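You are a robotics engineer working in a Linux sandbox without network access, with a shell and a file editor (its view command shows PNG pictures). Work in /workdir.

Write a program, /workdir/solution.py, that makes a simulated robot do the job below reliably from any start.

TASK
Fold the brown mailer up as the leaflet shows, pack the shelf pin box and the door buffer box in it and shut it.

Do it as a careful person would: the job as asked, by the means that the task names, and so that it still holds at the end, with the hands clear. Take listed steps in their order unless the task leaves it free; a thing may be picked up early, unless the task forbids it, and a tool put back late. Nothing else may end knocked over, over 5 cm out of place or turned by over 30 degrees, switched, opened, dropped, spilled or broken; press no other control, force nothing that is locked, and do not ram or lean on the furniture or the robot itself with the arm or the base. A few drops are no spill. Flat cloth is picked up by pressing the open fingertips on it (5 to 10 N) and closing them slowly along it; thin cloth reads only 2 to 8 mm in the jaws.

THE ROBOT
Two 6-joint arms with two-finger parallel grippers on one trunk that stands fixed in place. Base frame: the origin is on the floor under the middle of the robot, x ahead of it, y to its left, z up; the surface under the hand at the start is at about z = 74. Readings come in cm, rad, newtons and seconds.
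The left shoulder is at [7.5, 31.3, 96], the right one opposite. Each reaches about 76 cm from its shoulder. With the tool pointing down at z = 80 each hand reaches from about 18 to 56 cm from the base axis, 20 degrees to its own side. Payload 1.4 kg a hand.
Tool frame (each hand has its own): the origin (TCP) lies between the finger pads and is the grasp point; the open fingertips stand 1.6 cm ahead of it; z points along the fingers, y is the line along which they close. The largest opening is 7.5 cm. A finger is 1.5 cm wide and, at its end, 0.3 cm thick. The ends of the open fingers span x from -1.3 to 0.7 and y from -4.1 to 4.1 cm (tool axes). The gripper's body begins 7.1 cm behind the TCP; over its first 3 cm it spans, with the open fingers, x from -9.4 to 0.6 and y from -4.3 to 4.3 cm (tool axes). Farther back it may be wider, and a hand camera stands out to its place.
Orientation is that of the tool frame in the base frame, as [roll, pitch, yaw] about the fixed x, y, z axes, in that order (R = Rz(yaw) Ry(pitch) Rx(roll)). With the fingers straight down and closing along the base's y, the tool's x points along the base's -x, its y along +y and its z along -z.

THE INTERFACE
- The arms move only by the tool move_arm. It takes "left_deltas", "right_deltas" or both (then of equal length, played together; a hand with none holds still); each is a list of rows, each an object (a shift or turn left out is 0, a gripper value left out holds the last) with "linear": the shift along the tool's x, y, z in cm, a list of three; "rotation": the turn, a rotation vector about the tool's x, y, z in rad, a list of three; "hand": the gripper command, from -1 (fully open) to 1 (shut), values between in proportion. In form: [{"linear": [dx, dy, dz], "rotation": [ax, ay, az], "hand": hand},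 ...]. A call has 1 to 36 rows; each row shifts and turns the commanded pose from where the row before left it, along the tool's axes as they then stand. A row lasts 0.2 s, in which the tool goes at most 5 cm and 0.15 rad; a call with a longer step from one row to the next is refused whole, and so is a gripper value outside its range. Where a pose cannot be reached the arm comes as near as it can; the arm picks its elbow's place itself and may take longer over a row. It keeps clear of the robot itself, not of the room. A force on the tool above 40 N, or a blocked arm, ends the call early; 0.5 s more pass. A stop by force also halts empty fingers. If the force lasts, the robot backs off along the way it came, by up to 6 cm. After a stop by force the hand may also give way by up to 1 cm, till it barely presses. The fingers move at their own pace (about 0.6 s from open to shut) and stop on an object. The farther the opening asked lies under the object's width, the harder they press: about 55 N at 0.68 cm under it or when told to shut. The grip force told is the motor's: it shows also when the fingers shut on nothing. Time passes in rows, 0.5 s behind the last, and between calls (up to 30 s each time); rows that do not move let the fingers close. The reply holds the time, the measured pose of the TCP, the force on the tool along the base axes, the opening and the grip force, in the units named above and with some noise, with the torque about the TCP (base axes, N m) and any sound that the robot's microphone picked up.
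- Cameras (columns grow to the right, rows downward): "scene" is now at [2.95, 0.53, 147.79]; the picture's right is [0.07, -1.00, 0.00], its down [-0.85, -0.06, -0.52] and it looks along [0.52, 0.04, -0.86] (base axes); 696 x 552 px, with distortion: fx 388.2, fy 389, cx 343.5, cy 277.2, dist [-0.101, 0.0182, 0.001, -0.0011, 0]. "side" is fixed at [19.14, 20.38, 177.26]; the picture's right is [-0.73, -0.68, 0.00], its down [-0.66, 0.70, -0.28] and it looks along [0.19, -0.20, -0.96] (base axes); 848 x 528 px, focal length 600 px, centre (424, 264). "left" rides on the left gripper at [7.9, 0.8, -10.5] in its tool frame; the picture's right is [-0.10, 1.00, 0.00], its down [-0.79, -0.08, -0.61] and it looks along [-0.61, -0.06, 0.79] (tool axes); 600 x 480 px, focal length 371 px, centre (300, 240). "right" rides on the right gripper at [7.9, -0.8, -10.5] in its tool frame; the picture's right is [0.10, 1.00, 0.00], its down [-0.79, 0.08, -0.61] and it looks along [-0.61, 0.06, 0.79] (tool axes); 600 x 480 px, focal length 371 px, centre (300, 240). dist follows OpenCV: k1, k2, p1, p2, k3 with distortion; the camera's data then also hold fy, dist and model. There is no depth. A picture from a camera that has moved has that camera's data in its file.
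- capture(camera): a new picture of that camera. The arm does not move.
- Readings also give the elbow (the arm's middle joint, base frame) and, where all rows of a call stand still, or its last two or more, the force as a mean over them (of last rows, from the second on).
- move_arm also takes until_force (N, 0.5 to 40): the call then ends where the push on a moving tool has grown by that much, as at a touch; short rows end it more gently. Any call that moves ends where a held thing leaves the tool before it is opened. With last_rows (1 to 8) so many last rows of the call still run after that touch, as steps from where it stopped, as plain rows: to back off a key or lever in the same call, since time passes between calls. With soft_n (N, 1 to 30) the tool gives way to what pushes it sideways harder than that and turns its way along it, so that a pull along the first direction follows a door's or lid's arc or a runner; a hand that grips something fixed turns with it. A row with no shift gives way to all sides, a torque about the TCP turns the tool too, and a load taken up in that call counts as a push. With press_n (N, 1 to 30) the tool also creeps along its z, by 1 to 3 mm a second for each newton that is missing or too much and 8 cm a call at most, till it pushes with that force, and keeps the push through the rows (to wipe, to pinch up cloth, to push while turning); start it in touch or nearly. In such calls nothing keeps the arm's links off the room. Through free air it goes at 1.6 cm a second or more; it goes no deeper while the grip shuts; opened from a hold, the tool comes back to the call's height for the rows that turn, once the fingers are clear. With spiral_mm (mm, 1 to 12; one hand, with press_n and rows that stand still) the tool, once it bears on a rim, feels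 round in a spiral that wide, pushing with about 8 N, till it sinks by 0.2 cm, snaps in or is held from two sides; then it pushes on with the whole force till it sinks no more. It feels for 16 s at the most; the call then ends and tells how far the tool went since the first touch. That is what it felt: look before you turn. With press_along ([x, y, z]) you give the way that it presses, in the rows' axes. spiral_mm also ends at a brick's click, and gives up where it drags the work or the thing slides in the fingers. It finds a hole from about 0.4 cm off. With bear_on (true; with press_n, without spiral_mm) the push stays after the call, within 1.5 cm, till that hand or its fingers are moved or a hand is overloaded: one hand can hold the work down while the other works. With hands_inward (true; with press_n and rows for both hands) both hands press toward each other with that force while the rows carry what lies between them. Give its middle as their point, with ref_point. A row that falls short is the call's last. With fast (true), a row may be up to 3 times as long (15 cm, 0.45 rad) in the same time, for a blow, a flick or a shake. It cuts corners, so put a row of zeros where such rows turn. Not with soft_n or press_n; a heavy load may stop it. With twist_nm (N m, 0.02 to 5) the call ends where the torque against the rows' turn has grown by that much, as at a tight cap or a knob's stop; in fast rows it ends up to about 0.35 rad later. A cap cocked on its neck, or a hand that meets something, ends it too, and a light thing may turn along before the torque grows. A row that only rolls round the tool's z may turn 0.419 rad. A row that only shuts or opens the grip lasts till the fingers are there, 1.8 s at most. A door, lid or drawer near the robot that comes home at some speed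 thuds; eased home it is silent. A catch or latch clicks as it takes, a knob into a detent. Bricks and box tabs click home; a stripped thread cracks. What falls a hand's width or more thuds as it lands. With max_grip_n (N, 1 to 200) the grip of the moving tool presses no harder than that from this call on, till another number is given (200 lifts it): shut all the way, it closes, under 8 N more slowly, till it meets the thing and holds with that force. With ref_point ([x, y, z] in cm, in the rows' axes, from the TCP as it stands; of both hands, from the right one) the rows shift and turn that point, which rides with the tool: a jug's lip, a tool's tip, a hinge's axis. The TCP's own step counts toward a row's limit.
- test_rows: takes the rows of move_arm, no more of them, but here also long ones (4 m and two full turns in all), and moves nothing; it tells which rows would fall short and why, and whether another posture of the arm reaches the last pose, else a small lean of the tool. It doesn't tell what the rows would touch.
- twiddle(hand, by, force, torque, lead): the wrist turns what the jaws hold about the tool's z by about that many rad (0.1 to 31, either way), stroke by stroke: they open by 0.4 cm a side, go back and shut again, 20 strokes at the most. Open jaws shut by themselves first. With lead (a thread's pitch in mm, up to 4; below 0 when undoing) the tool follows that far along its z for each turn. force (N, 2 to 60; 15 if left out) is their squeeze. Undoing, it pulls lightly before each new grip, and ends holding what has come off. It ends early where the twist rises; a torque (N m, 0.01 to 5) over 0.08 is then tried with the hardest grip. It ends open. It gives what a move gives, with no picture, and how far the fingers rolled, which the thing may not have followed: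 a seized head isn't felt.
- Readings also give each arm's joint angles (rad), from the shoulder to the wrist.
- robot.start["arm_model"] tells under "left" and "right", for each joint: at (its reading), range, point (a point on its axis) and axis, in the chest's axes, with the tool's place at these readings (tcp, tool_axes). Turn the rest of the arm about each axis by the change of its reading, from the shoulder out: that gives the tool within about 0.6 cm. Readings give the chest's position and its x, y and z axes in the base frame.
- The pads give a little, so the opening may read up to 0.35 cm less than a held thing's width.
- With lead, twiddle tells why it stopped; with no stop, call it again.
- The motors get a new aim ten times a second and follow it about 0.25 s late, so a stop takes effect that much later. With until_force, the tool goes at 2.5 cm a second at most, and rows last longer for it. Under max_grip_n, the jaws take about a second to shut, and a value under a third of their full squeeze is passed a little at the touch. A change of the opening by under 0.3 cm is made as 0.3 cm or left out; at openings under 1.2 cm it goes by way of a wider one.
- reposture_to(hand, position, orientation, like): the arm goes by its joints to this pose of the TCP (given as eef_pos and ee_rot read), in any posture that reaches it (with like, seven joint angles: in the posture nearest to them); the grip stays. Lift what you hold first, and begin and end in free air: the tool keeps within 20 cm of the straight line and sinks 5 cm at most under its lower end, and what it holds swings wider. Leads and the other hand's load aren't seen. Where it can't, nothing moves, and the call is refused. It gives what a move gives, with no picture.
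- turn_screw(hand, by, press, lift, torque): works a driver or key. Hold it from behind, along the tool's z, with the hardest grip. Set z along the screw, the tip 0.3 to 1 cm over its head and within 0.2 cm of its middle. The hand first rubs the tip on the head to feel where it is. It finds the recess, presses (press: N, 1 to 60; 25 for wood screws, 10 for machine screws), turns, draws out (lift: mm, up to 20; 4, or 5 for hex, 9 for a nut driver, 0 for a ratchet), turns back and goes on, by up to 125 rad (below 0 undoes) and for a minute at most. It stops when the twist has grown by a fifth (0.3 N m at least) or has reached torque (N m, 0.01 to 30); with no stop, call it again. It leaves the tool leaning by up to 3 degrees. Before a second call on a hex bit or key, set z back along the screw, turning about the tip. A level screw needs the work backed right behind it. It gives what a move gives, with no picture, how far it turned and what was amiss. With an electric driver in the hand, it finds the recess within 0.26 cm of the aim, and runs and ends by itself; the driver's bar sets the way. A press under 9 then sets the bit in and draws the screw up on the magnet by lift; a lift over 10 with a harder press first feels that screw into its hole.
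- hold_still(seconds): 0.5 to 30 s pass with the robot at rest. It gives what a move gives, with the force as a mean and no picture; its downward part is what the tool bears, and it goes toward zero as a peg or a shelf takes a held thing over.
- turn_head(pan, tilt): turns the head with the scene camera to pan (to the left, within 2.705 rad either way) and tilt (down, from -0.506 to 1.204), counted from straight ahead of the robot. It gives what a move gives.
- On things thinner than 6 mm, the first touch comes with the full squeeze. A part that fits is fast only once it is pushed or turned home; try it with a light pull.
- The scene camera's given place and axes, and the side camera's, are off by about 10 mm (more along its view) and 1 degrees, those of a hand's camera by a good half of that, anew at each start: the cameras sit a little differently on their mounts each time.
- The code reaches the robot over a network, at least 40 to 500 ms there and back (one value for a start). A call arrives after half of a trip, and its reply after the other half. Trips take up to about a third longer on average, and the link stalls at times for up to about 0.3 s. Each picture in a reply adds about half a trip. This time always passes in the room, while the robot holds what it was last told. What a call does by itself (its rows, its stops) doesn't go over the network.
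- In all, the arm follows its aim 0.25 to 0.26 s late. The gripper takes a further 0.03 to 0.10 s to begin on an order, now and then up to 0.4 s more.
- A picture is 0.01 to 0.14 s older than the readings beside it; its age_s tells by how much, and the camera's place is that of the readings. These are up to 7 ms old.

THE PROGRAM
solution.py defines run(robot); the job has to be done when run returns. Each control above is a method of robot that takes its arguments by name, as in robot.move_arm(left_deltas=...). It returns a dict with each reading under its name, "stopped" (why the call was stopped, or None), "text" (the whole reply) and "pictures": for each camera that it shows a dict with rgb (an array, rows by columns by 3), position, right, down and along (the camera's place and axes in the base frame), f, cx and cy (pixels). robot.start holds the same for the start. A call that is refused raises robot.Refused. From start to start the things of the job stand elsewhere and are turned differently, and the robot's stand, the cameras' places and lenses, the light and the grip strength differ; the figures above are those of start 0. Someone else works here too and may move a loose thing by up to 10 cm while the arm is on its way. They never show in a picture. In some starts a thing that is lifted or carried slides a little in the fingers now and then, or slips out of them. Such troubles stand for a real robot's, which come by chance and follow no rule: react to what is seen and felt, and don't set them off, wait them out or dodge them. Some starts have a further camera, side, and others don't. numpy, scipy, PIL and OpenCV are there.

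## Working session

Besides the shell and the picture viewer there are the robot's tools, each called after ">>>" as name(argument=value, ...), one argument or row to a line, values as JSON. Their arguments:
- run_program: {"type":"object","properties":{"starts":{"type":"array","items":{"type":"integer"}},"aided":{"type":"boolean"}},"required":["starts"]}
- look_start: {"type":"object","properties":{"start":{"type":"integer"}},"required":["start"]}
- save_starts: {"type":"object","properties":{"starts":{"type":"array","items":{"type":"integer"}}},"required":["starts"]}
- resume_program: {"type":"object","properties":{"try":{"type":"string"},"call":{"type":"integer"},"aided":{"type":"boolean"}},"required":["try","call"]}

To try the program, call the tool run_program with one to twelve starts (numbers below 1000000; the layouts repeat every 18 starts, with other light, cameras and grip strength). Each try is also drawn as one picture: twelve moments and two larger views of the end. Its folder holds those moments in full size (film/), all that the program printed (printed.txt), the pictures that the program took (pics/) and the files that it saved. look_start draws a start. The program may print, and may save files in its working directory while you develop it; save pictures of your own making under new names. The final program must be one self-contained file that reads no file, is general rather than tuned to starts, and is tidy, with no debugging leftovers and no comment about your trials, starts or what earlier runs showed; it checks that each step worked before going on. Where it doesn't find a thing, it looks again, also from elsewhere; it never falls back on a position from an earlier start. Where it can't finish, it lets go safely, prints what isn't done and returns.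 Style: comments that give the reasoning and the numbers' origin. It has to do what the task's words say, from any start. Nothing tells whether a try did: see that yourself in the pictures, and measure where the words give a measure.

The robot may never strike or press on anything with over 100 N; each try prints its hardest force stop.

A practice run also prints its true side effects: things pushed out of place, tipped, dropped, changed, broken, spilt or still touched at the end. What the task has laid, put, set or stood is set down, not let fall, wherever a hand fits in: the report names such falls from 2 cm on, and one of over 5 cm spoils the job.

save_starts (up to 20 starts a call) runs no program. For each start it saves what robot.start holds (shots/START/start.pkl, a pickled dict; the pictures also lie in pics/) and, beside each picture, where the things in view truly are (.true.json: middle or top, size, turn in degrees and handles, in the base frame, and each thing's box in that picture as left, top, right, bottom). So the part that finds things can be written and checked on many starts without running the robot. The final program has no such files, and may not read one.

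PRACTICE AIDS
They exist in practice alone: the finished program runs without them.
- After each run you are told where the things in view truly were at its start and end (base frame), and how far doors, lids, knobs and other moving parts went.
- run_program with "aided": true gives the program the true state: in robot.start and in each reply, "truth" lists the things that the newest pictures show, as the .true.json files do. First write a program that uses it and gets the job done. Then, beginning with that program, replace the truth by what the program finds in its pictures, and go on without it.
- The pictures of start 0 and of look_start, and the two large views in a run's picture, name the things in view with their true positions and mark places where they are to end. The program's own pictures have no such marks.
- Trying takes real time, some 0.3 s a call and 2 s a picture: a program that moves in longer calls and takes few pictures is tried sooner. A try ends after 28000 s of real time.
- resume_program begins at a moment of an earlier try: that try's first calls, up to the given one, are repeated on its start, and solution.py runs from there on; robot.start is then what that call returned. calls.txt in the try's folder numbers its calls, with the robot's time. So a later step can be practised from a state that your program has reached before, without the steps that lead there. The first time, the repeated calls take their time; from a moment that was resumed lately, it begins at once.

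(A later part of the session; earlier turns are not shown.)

```bash
cd /workdir && cat src/b3_rig.py src/b4_find.py
```

```text
class Trouble(Exception):
    """A step could not be done."""


class Stopped(Trouble):
    """The robot ended a move early."""


class Pose:
    """Where a hand's tip is to be, its axes, its opening, and its push (N) and twist (N cm) there."""

    def __init__(self, tip, rot, gap=0.0, push=(0, 0, 0), twist=(0, 0, 0)):
        self.tip, self.rot, self.gap, self.push, self.twist = vec(*tip), rot, gap, vec(*push), vec(*twist)

    def but(self, **changes):
        return Pose(**{**vars(self), **changes})

    def shifted(self, by):
        return self.but(tip=self.tip + by)

    def back(self, way):
        return self.shifted(-way * self.rot[:, 2])

    def eased(self):
        return self.but(push=(0, 0, 0), twist=(0, 0, 0))

    def toward(self, other, t):
        rot = self.rot @ exp_rot(t * log_rot(self.rot.T @ other.rot))
        return Pose(rot=rot, **{name: value + t * (vars(other)[name] - value)
                                for name, value in vars(self).items() if name != "rot"})

    def rows_to(self, other, step):
        """Rows needed to get there; a turn counts as the way of a point 25 cm out."""
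        way = max(np.linalg.norm(other.tip - self.tip), 25 * np.linalg.norm(log_rot(self.rot.T @ other.rot)))
        return max(1, int(np.ceil(max(way / step, np.linalg.norm(other.push - self.push) / 4,
                                      abs(other.gap - self.gap) / (2.5 * step)))))


class Rig:
    """The robot, moved in true poses."""

    def __init__(self, robot):
        self.robot, self.reading, self.clicks = robot, robot.start, 0
        chest = vec(*robot.start["chest position"])
        self.arms = {h: Arm(robot.start["arm_model"][h], chest) for h in HANDS}
        self.mounts = {name: np.zeros(6) for name in HANDS + ("scene",)}
        self.aim, self.goal, self.guess, self.adrift = {}, {}, {}, set()
        for hand in HANDS:
            self.restart(hand, self.opening(hand))

    def angles(self, hand):
        return vec(*self.reading[hand + "_joint angles"])[JOINTS]

    def opening(self, hand):
        return self.reading[hand + "_finger_gap"]

    def grip(self, hand):
        return self.reading[hand + "_gripper_force"]

    def pose(self, hand):
        """Where the hand truly is."""
        arm, angles = self.arms[hand], self.angles(hand)
        # The load is told better by how far the joints lag than by the force reading.
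        aimed, _ = arm.inverse(self.aim[hand][0] + self.aim[hand][1] @ TIP, self.aim[hand][1], angles)
        bent = FLEX / SOFTNESS * (angles - aimed)
        return Pose(*arm.forward(angles + arm.error(angles) + bent)[:2], self.opening(hand))

    def lag(self, hand):
        """How far the tip stands off its goal. A push that meets nothing carries it well beyond."""
        return np.linalg.norm(self.pose(hand).tip - self.goal[hand].tip)

    def above_goal(self, hand):
        return self.pose(hand).tip[2] - self.goal[hand].tip[2]

    def restart(self, hand, gap):
        """After a stop the robot counts its rows from where the hand stands."""
        rot = Rotation.from_euler("xyz", self.reading[hand + "_ee_rot"]).as_matrix()
        self.aim[hand] = vec(*self.reading[hand + "_eef_pos"]), rot
        self.goal[hand] = Pose(*self.aim[hand], gap)
        self.retell(hand)

    def retell(self, hand):
        """Takes the goal from where the hand stands."""
        self.guess[hand] = self.angles(hand) + self.arms[hand].error(self.angles(hand))
        self.goal[hand] = Pose(*self.arms[hand].forward(self.guess[hand])[:2], self.goal[hand].gap)

    def rows(self, hand, poses):
        """The rows for these poses, each with the aim and the angles that it leaves."""
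        arm, angles, (place, rot), out = self.arms[hand], self.guess[hand], self.aim[hand], []
        for pose in poses:
            angles, miss = arm.inverse(pose.tip, pose.rot, angles)
            if miss > 1.0:
                raise Trouble(f"the {hand} hand can't reach {np.round(pose.tip, 1)}")
            # A soft joint pushes by being aimed beyond where it can go.
            lead = (SOFTNESS + FLEX) * (arm.forward(angles)[2].T @ np.r_[pose.push, pose.twist])
            tip, new_rot, _ = arm.forward(np.clip(angles - arm.error(angles) + lead, *arm.limits))
            new_place = tip - new_rot @ TIP
            shift, spin = new_place - place, log_rot(rot.T @ new_rot)
            count = int(max(np.linalg.norm(shift) / 4.9, np.linalg.norm(spin) / 0.148)) + 1
            for _ in range(count):
                row = {"linear": (rot.T @ shift / count).tolist(), "rotation": (spin / count).tolist(),
                       "hand": float(np.clip(1 - 2 * pose.gap / OPEN, -1, 1))}
                place, rot = place + shift / count, rot @ exp_rot(spin / count)
                out.append((row, (place, rot), angles, pose))
        return out

    def note(self, reply):
        """Counts the clicks that were heard."""
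        self.clicks += sum(line.count("click") for line in reply["text"].splitlines() if line.startswith("heard"))
        return reply

    def play(self, tracks, **options):
        """Plays a pose a row."""
        rows = {hand: self.rows(hand, poses) for hand, poses in tracks.items()}
        length = max(map(len, rows.values()))
        for hand, steps in rows.items():
            steps += [({"hand": steps[-1][0]["hand"]},) + steps[-1][1:]] * (length - len(steps))
        for first in range(0, length, 36):
            part = {hand: steps[first:first + 36] for hand, steps in rows.items()}
            self.reading = self.note(self.robot.move_arm(
                **{hand + "_deltas": [step[0] for step in steps] for hand, steps in part.items()}, **options))
            for hand, steps in part.items():
                _, self.aim[hand], self.guess[hand], self.goal[hand] = steps[-1]
            why = self.reading["stopped"]
            if why or "out of reach" in self.reading["text"]:
                self.recover(HANDS if why else part, part)
                raise Stopped(why or "a hand fell short")

    def recover(self, hands, moving):
        """A stop also takes the push from the hand that stood still, so that gets it back, unless it was overloaded."""
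        goals, why = dict(self.goal), self.reading["text"]
        for hand in hands:
            self.restart(hand, goals[hand].gap)
            self.adrift.add(hand)
        for hand in hands:
            if hand not in moving and goals[hand].push.any() and f"({hand} hand)" not in why:
                self.move(hand, goals[hand])

    def move(self, hand, *poses, **options):
        self.move_together({hand: poses}, **options)

    def move_together(self, ways, step=2.5, **options):
        """Each hand goes through its poses in straight lines, in time with the other, step cm a row."""
        tracks, last = {hand: [] for hand in ways}, dict(self.goal)
        for poses in zip(*ways.values()):
            count = max(last[hand].rows_to(pose, step) for hand, pose in zip(ways, poses))
            for hand, pose in zip(ways, poses):
                tracks[hand] += [last[hand].toward(pose, (k + 1) / count) for k in range(count)]
                last[hand] = pose
        self.play(tracks, **options)

    def joint_track(self, hand, pose):
        """Poses on the way that turns each joint evenly, which no joint's end can cut off."""
        arm, begin, first = self.arms[hand], self.guess[hand], self.goal[hand]
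        end, miss = arm.inverse(pose.tip, pose.rot, arm.facing(pose.tip, pose.rot))
        if miss > 1.0:
            raise Trouble(f"the {hand} hand can't reach {np.round(pose.tip, 1)}")
        count = int(max(np.linalg.norm(pose.tip - first.tip) / 3.5, np.linalg.norm(end - begin) / 0.13)) + 1
        return [Pose(*arm.forward(begin + (end - begin) * k / count)[:2], pose.gap) for k in range(1, count + 1)]

    def travel(self, **poses):
        """Free moves of one hand or both."""
        self.play({hand: self.joint_track(hand, pose) for hand, pose in poses.items()})
        # A call that was cut short leaves the robot's aim uncertain, till a move to an absolute pose sets it.
        for hand in self.adrift & set(poses):
            self.adrift.remove(hand)
            place, rot = self.aim[hand]
            with suppress(self.robot.Refused):
                self.reading = self.robot.reposture_to(hand=hand, position=place.tolist(), like=self.reading[hand + "_joint angles"],
                                                       orientation=Rotation.from_matrix(rot).as_euler("xyz").tolist())

    def wait(self, seconds):
        self.reading = self.note(self.robot.hold_still(seconds=seconds))

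    def shut(self, hand, pose, force):
        """Under a limit on the grip the jaws are slow, so this waits till they stand still. Returns the opening."""
        self.move(hand, *[pose] * 6, max_grip_n=force)
        before = OPEN + 1
        while before - self.opening(hand) > 0.08 and self.opening(hand) > 0.3:
            before = self.opening(hand)
            self.wait(0.5)
        return self.opening(hand)

    def turn_head(self, pan):
        """A tilt of 1 rad has the whole table in view."""
        self.reading = self.note(self.robot.turn_head(pan=pan, tilt=1.0))

    def look(self, camera):
        """A picture, with its camera where it truly is."""
        view = View(self.note(self.robot.capture(camera=camera))["pictures"][camera])
        if camera in HANDS:
            view.angles = self.angles(camera)
            tip, rot, _ = self.arms[camera].forward(view.angles)
            view.mount = rot.T @ (view.position - tip), rot.T @ view.axes
            view.given = self.hand_camera(camera, view, self.arms[camera].zero, np.zeros(6))
            grey = cv2.GaussianBlur(view.rgb.mean(2), (0, 0), 2)
            fingers = grey < 0.42 * np.percentile(grey, 85)
            view.hidden = cv2.dilate(fingers.astype(np.uint8), np.ones((5, 5)))
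        else:
            view.given = view.position, view.axes
        view.position, view.axes = nudged(view.given, self.mounts[camera])
        self.hide_robot(view, camera)
        return view

    def hand_camera(self, hand, view, zero, mount):
        arm = self.arms[hand]
        tip, rot, _ = arm.forward(view.angles + arm.error(view.angles, zero))
        return nudged((tip + rot @ view.mount[0], rot @ view.mount[1]), mount)

    def hide_robot(self, view, camera):
        """Marks what the trunk's deck and the arms cover in the head's picture."""
        if camera != "scene":
            return
        deck = np.array([(x, y, 89.3) for x in (0, 16.8) for y in (-42, 42)])
        fill_hull(view.hidden, view.project(deck))
        ball = np.array([unit(v) for v in np.mgrid[-1:2, -1:2, -1:2].reshape(3, -1).T if v.any()])
        for hand in HANDS:
            pose, elbow = self.pose(hand), vec(*self.reading[hand + "_elbow"])
            palm, wrist = (pose.tip + pose.rot @ vec(-4.5, 0, -back) for back in (11, 27))
            shoulder = self.arms[hand].points[0] * [1, 1, 0] + vec(0, 0, 96)
            links = [(shoulder, 6, elbow, 6.5), (elbow, 8, wrist, 7.5), (wrist, 6.5, palm, 7.5),
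                     (palm, 7.5, pose.tip, 1 + pose.gap / 2), (palm, 4, pose.tip + pose.rot @ vec(8.5, 0, -12.5), 2.5)]
            for a, size_a, b, size_b in links:
                fill_hull(view.hidden, view.project(np.vstack([a + size_a * ball, b + size_b * ball])))


# ---------------------------------------------------------------- finding the blank, and calibrating on it

CELL = 0.5
GRID = np.stack(np.meshgrid(np.arange(-10, 105, CELL), np.arange(-75, 75, CELL), [TABLE], indexing="ij"), -1)[:, :, 0]
DOWN = axes(-UP, vec(-1, 0, 0))
# The corner of each open fingertip that stands highest in the hand's picture, from the tip.
FINGER_ENDS = np.array([(0.63, -3.96, -0.05), (0.63, 3.96, -0.05)])
PLACE = ("x", "y", "yaw")
# The errors to be expected (cm, rad), as the robot's description gives them.
HEAD_ERROR = np.r_[[1] * 3, [0.018] * 3]
ARM_ERROR = np.r_[[0.04] * 6, [0.5] * 3, [0.01] * 3]       # the joints, then the hand's camera


def brownness(warmth, grey):
    """1 for brown and -1 for grey; card is warmer than the table by 0.1 or more."""
    return np.clip((warmth - grey - 0.06) / 0.03, -1, 1).astype(np.float32)


def card_map(view):
    """The picture's brownness laid on the table, and 0 where that is not in sight."""
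    uv = view.project(GRID)
    warmth, seen = sample(view.warmth, uv), sample(view.hidden, uv, 1) == 0
    near = seen & (np.abs(GRID[..., 0] - 45) < 18) & (np.abs(GRID[..., 1]) < 40)
    return brownness(warmth, np.percentile(warmth[near], 25)) * seen


def card_covered(view, shape):
    """How much more brown than grey the mailer, as modelled, covers in a picture; in cm2 of table."""
    mask, seen = np.zeros(view.warmth.shape, np.uint8), view.hidden == 0
    for name, (rot, shift) in placements(shape).items():
        fill_hull(mask, view.project(SLABS[name] @ rot.T + shift))
    brown = brownness(view.warmth, np.percentile(view.warmth[seen], 15))
    return np.sum(brown * mask * seen) * ((view.position[2] - TABLE) / view.focal[0]) ** 2


def search_mailer(view, shape, yaws, within):
    """The place and yaw where the mailer's shadow, as cast from the camera, best covers brown.

    Grey has to lie round it, which rules out the fence and the floor."""
    brown, best = card_map(view), (-np.inf, shape)
    for yaw in yaws:
        shadow = np.zeros(brown.shape, np.uint8)
        for name, (rot, shift) in placements({**shape, "yaw": yaw}).items():
            rays = SLABS[name] @ rot.T + shift - view.position
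            on_table = view.position + rays * ((TABLE - view.position[2]) / rays[:, 2:])
            fill_hull(shadow, ((on_table - GRID[0, 0])[:, 1::-1]) / CELL)
        ring = cv2.dilate(shadow, np.ones((9, 9))) - shadow
        left, top, width, height = cv2.boundingRect(ring)
        template = (shadow - 1.5 * ring).astype(np.float32)[top:top + height, left:left + width]
        score = cv2.matchTemplate(brown, template, cv2.TM_CCORR)
        rows, columns = np.indices(score.shape)
        score[np.hypot(rows - top, columns - left) * CELL > within] = -np.inf
        row, column = np.unravel_index(np.argmax(score), score.shape)
        if score[row, column] > best[0]:
            moved = {"x": shape["x"] + (row - top) * CELL, "y": shape["y"] + (column - left) * CELL, "yaw": yaw}
            best = score[row, column], {**shape, **moved}
    return best[1]


def changed(shape, names, by):
    return {**shape, **{name: shape.get(name, 0) + d for name, d in zip(names, by)}}


def refine_mailer(views, shape, loose=None, reaches=(10, 6, 4, 3, 3)):
    """Fits the mailer's place, and the creases named in loose (name -> how unsure, degrees)."""
    spread = {"x": 2, "y": 2, "yaw": 5, **(loose or {})}
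    cameras = [(v.position, v.axes) for v in views]
    p, shares = fit_outline(views, lambda q: (changed(shape, spread, q), cameras), vec(*spread.values()), reaches)
    return changed(shape, spread, p), min(shares)


def refine_blank(scene, shape):
    """Fits the flat blank's place and the head camera's error, which makes it look up to a twentieth too big or small."""
    def model(p):
        return changed(shape, PLACE, p), [nudged(scene.given, p[3:])]

    p, shares = fit_outline([scene], model, np.r_[5, 5, 10, HEAD_ERROR], (12, 10, 8, 6, 4, 3, 3))
    return changed(shape, PLACE, p), p[3:], shares[0]


def finger_ends(views):
    """Pixels of the open fingertips, or None. The fingers stay dark while their background changes."""
    light = np.max([cv2.GaussianBlur(v.rgb.mean(2), (0, 0), 0.7) / np.percentile(v.rgb.mean(2), 85) for v in views], 0)
    expected = views[0].project(FINGER_ENDS, views[0].mount)
    found = []
    for u, v in np.round(expected).astype(int):
        patch = light[v - 45:v + 45, u - 45:u + 45]
        count, labels, stats, _ = cv2.connectedComponentsWithStats((patch < 0.72 * np.percentile(patch, 75)).astype(np.uint8))
        if count < 2:
            return None
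        rows, columns = np.nonzero(labels == 1 + np.argmax(stats[1:, cv2.CC_STAT_AREA]))
        found.append((columns[rows < rows.min() + 4].mean() + u - 45, rows.min() + v - 45))
    off = np.array(found) - expected
    return np.array(found) if np.abs(off).max() < 43 and abs(off[0, 1] - off[1, 1]) < 6 else None


def viewing_poses(rig, hand, target):
    """Poses from which the hand's camera sees the target, with the wrist bent another way in each."""
    foot = rig.arms[hand].points[0] * [1, 1, 0]
    out = unit((target - foot) * [1, 1, 0])
    across = np.cross(UP, out) * SIGN[hand]
    for lean, sideways, roll, height in ((0.1, 0, 0, 16), (0.3, 0.5, 60, 12), (0.25, -0.3, -50, 13), (0.6, 0.1, 10, 8)):
        rot = axes(lean * out + sideways * across - UP, turn(UP, roll * SIGN[hand]) @ -out)
        sight = rot @ unit(vec(-7.4, 0, 12.1))      # from the camera past the tip
        offset = (target + sight * height / sight[2] - foot) * [1, 1, 0]
        tip = foot + unit(offset) * min(np.linalg.norm(offset), 42 + 15 * lean) + (TABLE + height) * UP
        tip[0] = max(tip[0], 28 + 12 * lean)
        yield Pose(tip, rot, OPEN)


def calibrate(rig, scene, hand_views, shape):
    """Finds the joints' zero errors and the cameras' true places from pictures of the flat blank.

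    Returns the blank's place in the frame that all of them then agree on."""
    views = [scene] + [v for hand in HANDS for v in hand_views[hand]]
    ends = {hand: finger_ends(hand_views[hand]) for hand in HANDS}

    def arm_part(p, hand):
        return np.split(p[9 + 12 * HANDS.index(hand):][:12], 2)

    def model(p):
        cameras = [nudged(scene.given, p[3:9])]
        for hand in HANDS:
            cameras += [rig.hand_camera(hand, v, *arm_part(p, hand)) for v in hand_views[hand]]
        return changed(shape, PLACE, p), cameras

    def tip_misses(p):
        misses = [hand_views[h][0].project(FINGER_ENDS, nudged(hand_views[h][0].mount, arm_part(p, h)[1])) - ends[h]
                  for h in HANDS if ends[h] is not None]
        return np.ravel(misses)

    spread = np.r_[3, 3, 5, HEAD_ERROR, ARM_ERROR, ARM_ERROR]
    begin = np.r_[0, 0, 0, rig.mounts["scene"], 0 * ARM_ERROR, 0 * ARM_ERROR]
    p, shares = fit_outline(views, model, spread, (60, 45, 30, 20, 12, 8, 5, 4), tip_misses, begin)
    if min(map(np.median, np.split(vec(*shares[1:]), 2))) < 0.4:
        raise Trouble("the cameras don't agree on the blank")
    rig.mounts["scene"] = p[3:9]
    for hand in HANDS:
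        rig.arms[hand].zero, rig.mounts[hand] = arm_part(p, hand)
        rig.retell(hand)
    return changed(shape, PLACE, p)
```

```bash
cd /workdir && cat src/b5_things.py src/c1_job.py src/c2_place.py
```

```text
# ---------------------------------------------------------------- finding the other things

# Length, width and height, and two contrasts of red, green and blue that the colour has to show.
ITEMS = {
    "shelf pin box": ((7.0, 4.5, 1.9), ((-1, 1, 0), (-1, 0, 1))),           # teal
    "door buffer box": ((7.5, 5.0, 1.8), ((1.5, -1.5, 0), (0, -1, 1))),     # purple
}
FAINT = 0.06        # the contrast that is left where a glossy top mirrors the light


class Sighting:
    """The middle of an item's top, the yaw of its length, and whether all of it showed."""

    def __init__(self, top, yaw, whole):
        self.top, self.yaw, self.whole = top, yaw, whole


def find_item(view, name, floor=TABLE):
    """The item as the picture shows it, lying on floor, or None."""
    (length, width, height), contrasts = ITEMS[name]
    light = np.log(cv2.GaussianBlur(view.rgb, (0, 0), 0.8) + 14)
    tint = (light @ np.float32(contrasts).T).min(2)
    # Closing bridges the white lettering.
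    coloured = cv2.morphologyEx((tint > FAINT).astype(np.uint8), cv2.MORPH_CLOSE, np.ones((3, 3)))
    _, labels = cv2.connectedComponents(coloured)
    plane = GRID + (floor - TABLE + height / 2) * UP
    on_table = (np.abs(GRID[..., 1]) < 60) & (GRID[..., 0] > 8) & (GRID[..., 0] < 80)
    uv = view.project(plane).astype(np.float32)
    found = cv2.remap(labels.astype(np.float32), uv[..., 0], uv[..., 1], cv2.INTER_NEAREST).astype(int) * on_table
    size = np.bincount(found.ravel()) * CELL ** 2 / (length * width)
    strength = np.bincount(found.ravel(), sample(tint, uv).ravel() - FAINT) * (size > 0.25) * (size < 3)
    strength[0] = 0
    if strength.max() <= 0:
        return None
    blob = labels == strength.argmax()
    blob &= tint > 0.55 * np.percentile(tint[blob], 35)
    outline = np.zeros(blob.shape, np.uint8)
    fill_hull(outline, np.argwhere(blob)[:, ::-1], 255)
    # The footprint is what the outline covers both at the item's foot and at its top.
    patch = plane[found == strength.argmax()].mean(0) + np.stack(np.meshgrid(*[np.arange(-8, 8, 0.05)] * 2, [0]), -1)[:, :, 0]
    inside = np.all([sample(outline, view.project(patch + dz * UP)) > 127 for dz in (-height / 2, height / 2)], 0)
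    if inside.sum() < 10:
        return None
    middle, sides, yaw = cv2.minAreaRect(patch[inside][:, :2].astype(np.float32))
    whole = abs(max(sides) - length) < 1 and abs(min(sides) - width) < 0.8
    return Sighting(vec(*middle, floor + height), yaw + 90 * (sides[0] < sides[1]), whole)


def find_leaflet(view):
    """The x at which the white leaflet's foot begins, behind the place of work, or None."""
    uv = view.project(GRID)
    white, seen = sample(view.rgb.min(2), uv), sample(view.hidden, uv, 1) == 0
    x, side = GRID[..., 0], np.abs(GRID[..., 1])
    table = np.median(white[seen & (x > 28) & (x < 58) & (side < 50)])
    behind = seen & (x > 45) & (side < 20)
    bright = behind & (white > max(1.2 * table, (table + np.percentile(white[behind], 95)) / 2))
    # Opening drops the specks of paint on the table.
    bright = cv2.morphologyEx(bright.astype(np.uint8), cv2.MORPH_OPEN, np.ones((2, 9))) > 0
    return x[bright].min() if bright.sum() * CELL ** 2 > 100 else None


# ---------------------------------------------------------------- the job's state, and moves that many steps use

ALONG_X, ALONG_Y = vec(1, 0, 0), vec(0, 1, 0)
OTHER = {"left": "right", "right": "left"}
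PARKED = {hand: Pose((22, -46 * SIGN[hand], 99), DOWN, OPEN) for hand in HANDS}     # out of the head's view
FINGER = 0.3        # thickness at the end
FULL_GRIP = 200     # lifts the limit on the grip


def leaning(hand, outward, forward=0):
    """The fingers' direction when the hand leans to its own side, and points forward from below it."""
    return vec(-SIGN[hand] * sin(outward), cos(outward) * sin(forward), -cos(outward) * cos(forward))


def best_fit(view, fits):
    """Of (shape, share) pairs. The first is the one expected, and wins where the picture hardly tells them apart."""
    return max(fits, key=lambda fit: card_covered(view, fit[0]) + 100 * fit[1] + 8 * (fit is fits[0]))


class Job:
    """The robot and the mailer as last seen. Points and directions are in the mailer frame."""

    def __init__(self, rig):
        self.rig = rig
        self.shape = {}
        self.far_limit = None       # the x that the flat blank must keep short of
        self.hand_for = {}          # item -> hand
        self.retrying = False       # whether the step at hand may be half done

    def pose(self, tip, fingers, camera, gap=0.0, push=(0, 0, 0), twist=(0, 0, 0), panel="base", **creases):
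        """A hand's pose, given on a panel; creases are angles that differ from those seen."""
        rot, shift = placements({**self.shape, **creases})[panel]
        return Pose(rot @ tip + shift, rot @ axes(vec(*fingers), vec(*camera)), gap, rot @ push, rot @ twist)

    def frame(self, panel, **creases):
        """(R, t) that takes a point of the flat blank to the mailer frame."""
        rot, shift = placements({**self.shape, **creases, "x": 0, "y": 0, "yaw": 0})[panel]
        return rot, shift - TABLE * UP

    def shifted(self, pose, *by):
        return pose.shifted(turn(UP, self.shape["yaw"]) @ by)

    def local(self, point):
        rot, shift = placements(self.shape)["base"]
        return rot.T @ (point - shift)

    def tip(self, hand):
        return self.local(self.rig.pose(hand).tip)

    def park(self):
        away = {hand: pose for hand, pose in PARKED.items() if self.rig.goal[hand].rows_to(pose, 1) > 1}
        if away:
            self.rig.travel(**away)

    def look(self, guesses=({},), **loose):
        """Parks, and finds the mailer again. Returns the picture.

        guesses are the ways that it may stand folded, and loose tells how unsure a crease is."""
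        self.park()
        found, enough = None, 0.42      # a right fit has some 0.7 of its outline on an edge
        for within, spin, pan in ((4, 12, 0), (16, 48, 0), (25, 180, 0.25), (25, 180, -0.25)):
            if pan:
                self.rig.turn_head(pan)
            view = self.rig.look("scene")
            if pan:
                self.rig.turn_head(0)
            yaws = self.shape["yaw"] + np.arange(-spin, spin + 1, 4)
            fits = [refine_mailer([view], search_mailer(view, {**self.shape, **guess}, yaws, within), loose) for guess in guesses]
            shape, share = best_fit(view, fits)
            if share > enough:
                found, enough = (shape, view), share + 0.03
            if share > 0.58:
                break
        if not found:
            raise Trouble("the mailer's outline is not as expected")
        self.shape, view = found
        return view

    def inspect(self, hand, x, z, guesses):
        """Measures creases that the head can't see by the mailer's outline in the picture of a hand beside it."""
        self.rig.travel(**{OTHER[hand]: PARKED[OTHER[hand]]})
        self.rig.travel(**{hand: self.pose((SIGN[hand] * x, 0, z), -UP, SIGN[hand] * ALONG_X, OPEN)})
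        view, loose = self.rig.look(hand), dict.fromkeys(guesses[0], 12)
        fits = [refine_mailer([view], {**self.shape, **guess}, loose, (40, 24, 12, 6, 4)) for guess in guesses]
        # A fit that has run far from its guess has caught on some other edge.
        near = [fit for fit, guess in zip(fits, guesses) if all(abs(fit[0][c] - guess[c]) < 25 for c in guess)]
        shape, _ = best_fit(view, near or fits)
        self.shape.update({crease: shape[crease] for crease in loose})

    def press(self, poses, force):
        """Sets fingertips down from above. Returns how much higher than thought each met something."""
        self.rig.travel(**{hand: pose.shifted(9 * UP) for hand, pose in poses.items()})
        self.rig.move_together({hand: [pose.shifted(1.2 * UP)] for hand, pose in poses.items()})
        self.rig.move_together({hand: [pose, pose.but(push=-force * UP)] for hand, pose in poses.items()}, step=0.4)
        return {hand: self.rig.above_goal(hand) for hand in poses}

    def lift_off(self, *hands):
        eased = {hand: self.rig.goal[hand].eased() for hand in hands}
        self.rig.move_together({hand: [pose, pose.shifted(UP), pose.shifted(9 * UP)] for hand, pose in eased.items()})

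    def shut_on_card(self, hand, pose, force):
        self.rig.shut(hand, pose.but(gap=0), force)
        self.still_holds(hand)

    def still_holds(self, hand):
        """The jaws read about 0.22 cm on card, and 0 on nothing."""
        if self.rig.opening(hand) < 0.1:
            raise Trouble(f"there is no card between the {hand} hand's fingers")

    def pinch(self, hand, pose, force, back=7):
        """Comes in along the open fingers and takes a panel by its faces."""
        self.rig.travel(**{hand: pose.back(back)})
        self.rig.move(hand, pose, step=1.5)
        self.shut_on_card(hand, pose, force)

    def let_go(self, hand, gap=3, back=8):
        """Opens the jaws a little and draws them off along the fingers."""
        free = self.rig.goal[hand].eased()
        self.rig.move(hand, free, *[free.but(gap=gap)] * 4)
        self.rig.move(hand, free.but(gap=gap).back(back), max_grip_n=FULL_GRIP)

    def retreat(self):
        """After trouble: both hands give up what they hold or press on, and draw back."""
        for hand in HANDS:
            if self.rig.goal[hand].rows_to(PARKED[hand], 1) > 1:
                self.rig.goal[hand] = pose = self.rig.pose(hand)
                for move in (lambda: self.let_go(hand, min(pose.gap + 2.5, OPEN), 6),
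                             lambda: self.rig.move(hand, self.rig.goal[hand].shifted(5 * UP)),
                             lambda: self.rig.travel(**{hand: PARKED[hand]})):
                    with suppress(Trouble):
                        move()


def survey(job):
    """Finds the blank and the leaflet, and calibrates arms and cameras on the blank."""
    rig = job.rig
    job.park()
    rig.mounts["scene"] = np.zeros(6)
    for pan in (0, 0.25, -0.25):
        rig.turn_head(pan)
        scene = rig.look("scene")
        shape = search_mailer(scene, {"x": 42, "y": 0, "yaw": 0}, np.arange(-180, 180, 5), 45)
        shape, error, share = refine_blank(scene, shape)
        if share > 0.6:     # a right fit has some 0.9 of the outline on an edge
            break
    else:
        raise Trouble("the flat blank is not in sight")
    rig.mounts["scene"] = error
    rot, shift = placements(shape)["base"]
    views = {hand: [] for hand in HANDS}
    for hand in HANDS:
        for pose in viewing_poses(rig, hand, shift + 4 * rot[:, 1]):
            rig.travel(**{hand: pose})
            views[hand].append(rig.look(hand))
        job.park()
    scene = rig.look("scene")
    rig.turn_head(0)
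    again, share = refine_mailer([scene], shape)
    if share < 0.5 or np.abs(mailer_edges(again) - mailer_edges(shape)).max() > 1:
        raise Trouble("the blank moved while it was being looked at")
    job.shape = calibrate(rig, scene, views, again)
    # Without sight of the leaflet, only the room that the blank takes up now is known to be free.
    leaflet, reach = find_leaflet(job.look()), mailer_edges(job.shape)[..., 0].max()
    job.far_limit = reach if leaflet is None else max(leaflet - 1.5, reach)


# ---------------------------------------------------------------- sliding things over the table

TABLE_FRICTION = 0.55
MIDDLE = vec(0, 7, 0)       # of the flat blank


def slide(job, tips, rots, force):
    """Fingertips that bear on something take it along their ways, and lift off."""
    rig, ways = job.rig, {}
    for hand, way in tips.items():
        onward = [TABLE_FRICTION * d / (np.linalg.norm(d) + 1e-6) for d in np.gradient(way, axis=0)]
        ways[hand] = [Pose(tip, rot, push=force * (d - UP)) for tip, rot, d in zip(way, rots[hand], onward)]
    rig.move_together(ways, step=0.8)
    # The soft arms trail behind, so they are sent on by what is missing. Over 2 cm is left for the next pull.
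    missing = {hand: np.clip(way[-1] - rig.pose(hand).tip, -2, 2) * [1, 1, 0] for hand, way in tips.items()}
    rig.move_together({hand: [rig.goal[hand].shifted(by), rig.goal[hand].but(push=-force * UP)]
                       for hand, by in missing.items()}, step=0.4)
    job.lift_off(*tips)


def places_toward(job, target):
    """The mailer's way to target in small steps. It turns about its middle and keeps short of the leaflet."""
    begin, end = (vec(s["x"], s["y"], 0) + turn(UP, s["yaw"]) @ MIDDLE for s in (job.shape, target))
    spin = wrap(target["yaw"] - job.shape["yaw"])
    for t in np.linspace(0, 1, int(max(np.linalg.norm(end - begin) / 1.5, abs(spin) / 4)) + 3):
        yaw = job.shape["yaw"] + t * spin
        x, y, _ = begin + t * (end - begin) - turn(UP, yaw) @ MIDDLE
        place = {"x": x, "y": y, "yaw": yaw}
        if "back" not in job.shape and t > 0:
            place["x"] -= max(0, mailer_edges(place)[..., 0].max() - job.far_limit)
        yield place


def drag_mailer(job, target):
    """Two fingertips take the mailer toward target, as far as their reach allows.

    A stiff panel rubs with its corners, so the tips have to stand far apart to turn it."""
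    spots = [(14, -4.5), (14, 4.5), (21, -4), (21, 4)]
    if "back" not in job.shape:
        spots += [(8, -10), (14, -9), (8, -4), (8, 4), (14, 9), (7, 16), (12.5, 20), (7, 23), (6, 29)]
    spots = np.array([(s * x, y, CARD) for x, y in spots for s in (-1, 1)])
    places = list(places_toward(job, target))
    tips = np.array([spots @ turn(UP, p["yaw"]).T + vec(p["x"], p["y"], TABLE) for p in places])
    # Nearer than x = 28 a hand's camera would meet the deck. Leaning apart, the hands need 13 cm between their tips.
    left, right = ((tips[..., 0] > 28) & (np.linalg.norm((tips - job.rig.arms[h].points[0])[..., :2], axis=2) < 46) for h in HANDS)
    usable = np.cumprod(left[:, :, None] & right[:, None, :] & (tips[:, :, None, 1] - tips[:, None, :, 1] > 12.5), 0).sum(0)
    apart = np.linalg.norm(spots[:, None] - spots, axis=2)
    pair = np.unravel_index(np.argmax((usable - 1) * np.minimum(apart, 30) ** 2 + apart), usable.shape)
    count = usable[pair]
    if count < 2:
        raise Trouble("the mailer lies where the hands can't both bear on it")
    ways = {hand: tips[:count, spot] for hand, spot in zip(HANDS, pair)}
    rots = {hand: turn(ALONG_X, 14 * SIGN[hand]) @ DOWN for hand in HANDS}
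    higher = job.press({hand: Pose(way[0], rots[hand]) for hand, way in ways.items()}, 11)
    slide(job, {hand: way + higher[hand] * UP for hand, way in ways.items()}, {hand: [rots[hand]] * count for hand in HANDS}, 11)
    job.shape.update(places[count - 1])


def on_front(job, hand, gap=0, **creases):
    """Leaning well to its side, the hand is out of the lid's way."""
    s = SIGN[hand]
    return job.pose((s * 6.5, -HALF_Y - 3.85, CARD / 2), (-s * sin(38), cos(38), 0), s * ALONG_X, gap, panel="front", **creases)


def hold_by_front(job, hand):
    """Grips the front wall of the box and bears down."""
    job.rig.travel(**{hand: on_front(job, hand, 4).back(7).shifted(12 * UP)})
    job.pinch(hand, on_front(job, hand, 4), FULL_GRIP)
    job.rig.move(hand, on_front(job, hand).but(push=-12 * UP))


def tow_mailer(job, target):
    """Once a side has locked the front wall, one hand takes the box along by that wall."""
    hand, way = "left" if job.shape["y"] > 0 else "right", []
    hold_by_front(job, hand)
    for place in list(places_toward(job, target)):
        job.shape.update(place)
        way.append(on_front(job, hand).but(push=-2 * UP))
    job.rig.move(hand, *way, step=0.8)
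    job.let_go(hand)


def put_mailer(job, x, slack=1.0, guesses=({},), **loose):
    """Brings the mailer square in front of the robot, its base's middle at x, and looks that it is there."""
    for _ in range(10):
        job.look(guesses, **loose)
        if max(abs(job.shape["x"] - x) / 1.3, abs(job.shape["y"]) / 2.5, abs(wrap(job.shape["yaw"] + 90)) / 4) < slack:
            return
        shift = tow_mailer if job.shape.get("right outer", 0) > 80 else drag_mailer
        shift(job, {"x": x, "y": 0, "yaw": -90})
    raise Trouble("the mailer doesn't follow the hands")


def sight_item(job, name):
    """Looks for an item with the head, and failing that with each hand from above its side of the table."""
    rig = job.rig
    job.park()
    seen = find_item(rig.look("scene"), name)
    for hand, x, side in product(HANDS, (30, 45), (38, 15)):
        if seen:
            break
        rig.travel(**{hand: Pose((x, -SIGN[hand] * side, 100), axes(vec(0.3 * (x > 40), 0, -1), vec(0, -SIGN[hand], 0)), OPEN)})
        seen = find_item(rig.look(hand), name)
        job.park()
    if not seen:
        raise Trouble(f"the {name} is not in sight")
    return seen


def hover(job, hand, name, seen, pose_for, floor=TABLE):
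    """Follows the item with the hand's camera till it lies where the hand is aimed. Returns the pose on it."""
    for _ in range(3):
        job.rig.travel(**{hand: pose_for(seen).back(10)})
        before, seen = seen, find_item(job.rig.look(hand), name, floor)
        if not seen:
            break
        if seen.whole and np.linalg.norm(seen.top - before.top) < 2.5:
            return pose_for(seen)
    raise Trouble(f"the {name} is not where it was")


def drag_item(job, hand, name, seen, stations):
    """One fingertip on its top takes an item through the stations (x, y)."""
    rig, foot = job.rig, job.rig.arms[hand].points[0]

    def stance(tip):
        """Leaning by 28 degrees the hand is soft enough to keep a light push. Far out it
        has to lean away from the shoulder; near the deck its camera has to turn aside."""
        out = (tip - foot) * [1, 1, 0]
        lean = max(2 * (np.linalg.norm(out) - 43), 0)
        near = np.interp(tip[0], [26, 32], [1, 0])
        sideways = SIGN[hand] * np.interp(np.linalg.norm(out), [20, 28, 45, 57], [0, 28, 28, 0])
        fingers = sin(lean) * unit(out) + sin(sideways) * np.cross(UP, unit(out)) - cos(lean) * UP - 0.2 * near * ALONG_X
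        return axes(fingers, turn(UP, 90 * near * SIGN[hand]) @ -ALONG_X)

    def on_top(sighting):
        length = turn(UP, wrap(sighting.yaw, 180))[:, 0]
        tip = sighting.top + length * np.clip(24 - sighting.top[0], 0, 2)
        return Pose(tip, stance(tip))

    pose = hover(job, hand, name, seen, on_top)
    rig.move(hand, pose.shifted(1.2 * UP))
    rig.move(hand, pose, pose.but(push=-10 * UP), step=0.4)
    height = rig.pose(hand).tip[2]
    if height < pose.tip[2] - 0.8:
        raise Trouble(f"the fingertip missed the {name}")
    corners = [vec(*point, height) for point in [pose.tip[:2]] + stations]
    way = np.vstack([np.linspace(a, b, int(np.linalg.norm(b - a) / 1.5) + 2)[1:] for a, b in zip(corners, corners[1:])])
    way = np.vstack([corners[0], way])
    slide(job, {hand: way}, {hand: [stance(tip) for tip in way]}, 9)


def put_aside(job, name, least):
    """Sees to it that an item lies at least that far to its side, where an upright hand can take it."""
    hand = job.hand_for[name]
    side = -SIGN[hand]
    for _ in range(4):
        seen = sight_item(job, name)
        x, y, _ = seen.top
        if side * y > least and x > 31.5 and np.linalg.norm((seen.top - job.rig.arms[hand].points[0])[:2]) < 44:
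            return seen
        # Outward first, which leads away from the mailer.
        drag_item(job, hand, name, seen, [(max(x, 26), side * max(side * y, min(side * y + 6, 42))), (37, side * 41)])
    raise Trouble(f"the {name} doesn't follow the fingertip")


def make_room(job):
    """The hands work low over the table as far as 33 cm to either side."""
    from_left = sorted(ITEMS, key=lambda name: -sight_item(job, name).top[1])
    job.hand_for = dict(zip(from_left, HANDS))
    for name in ITEMS:
        put_aside(job, name, 36.5)
```

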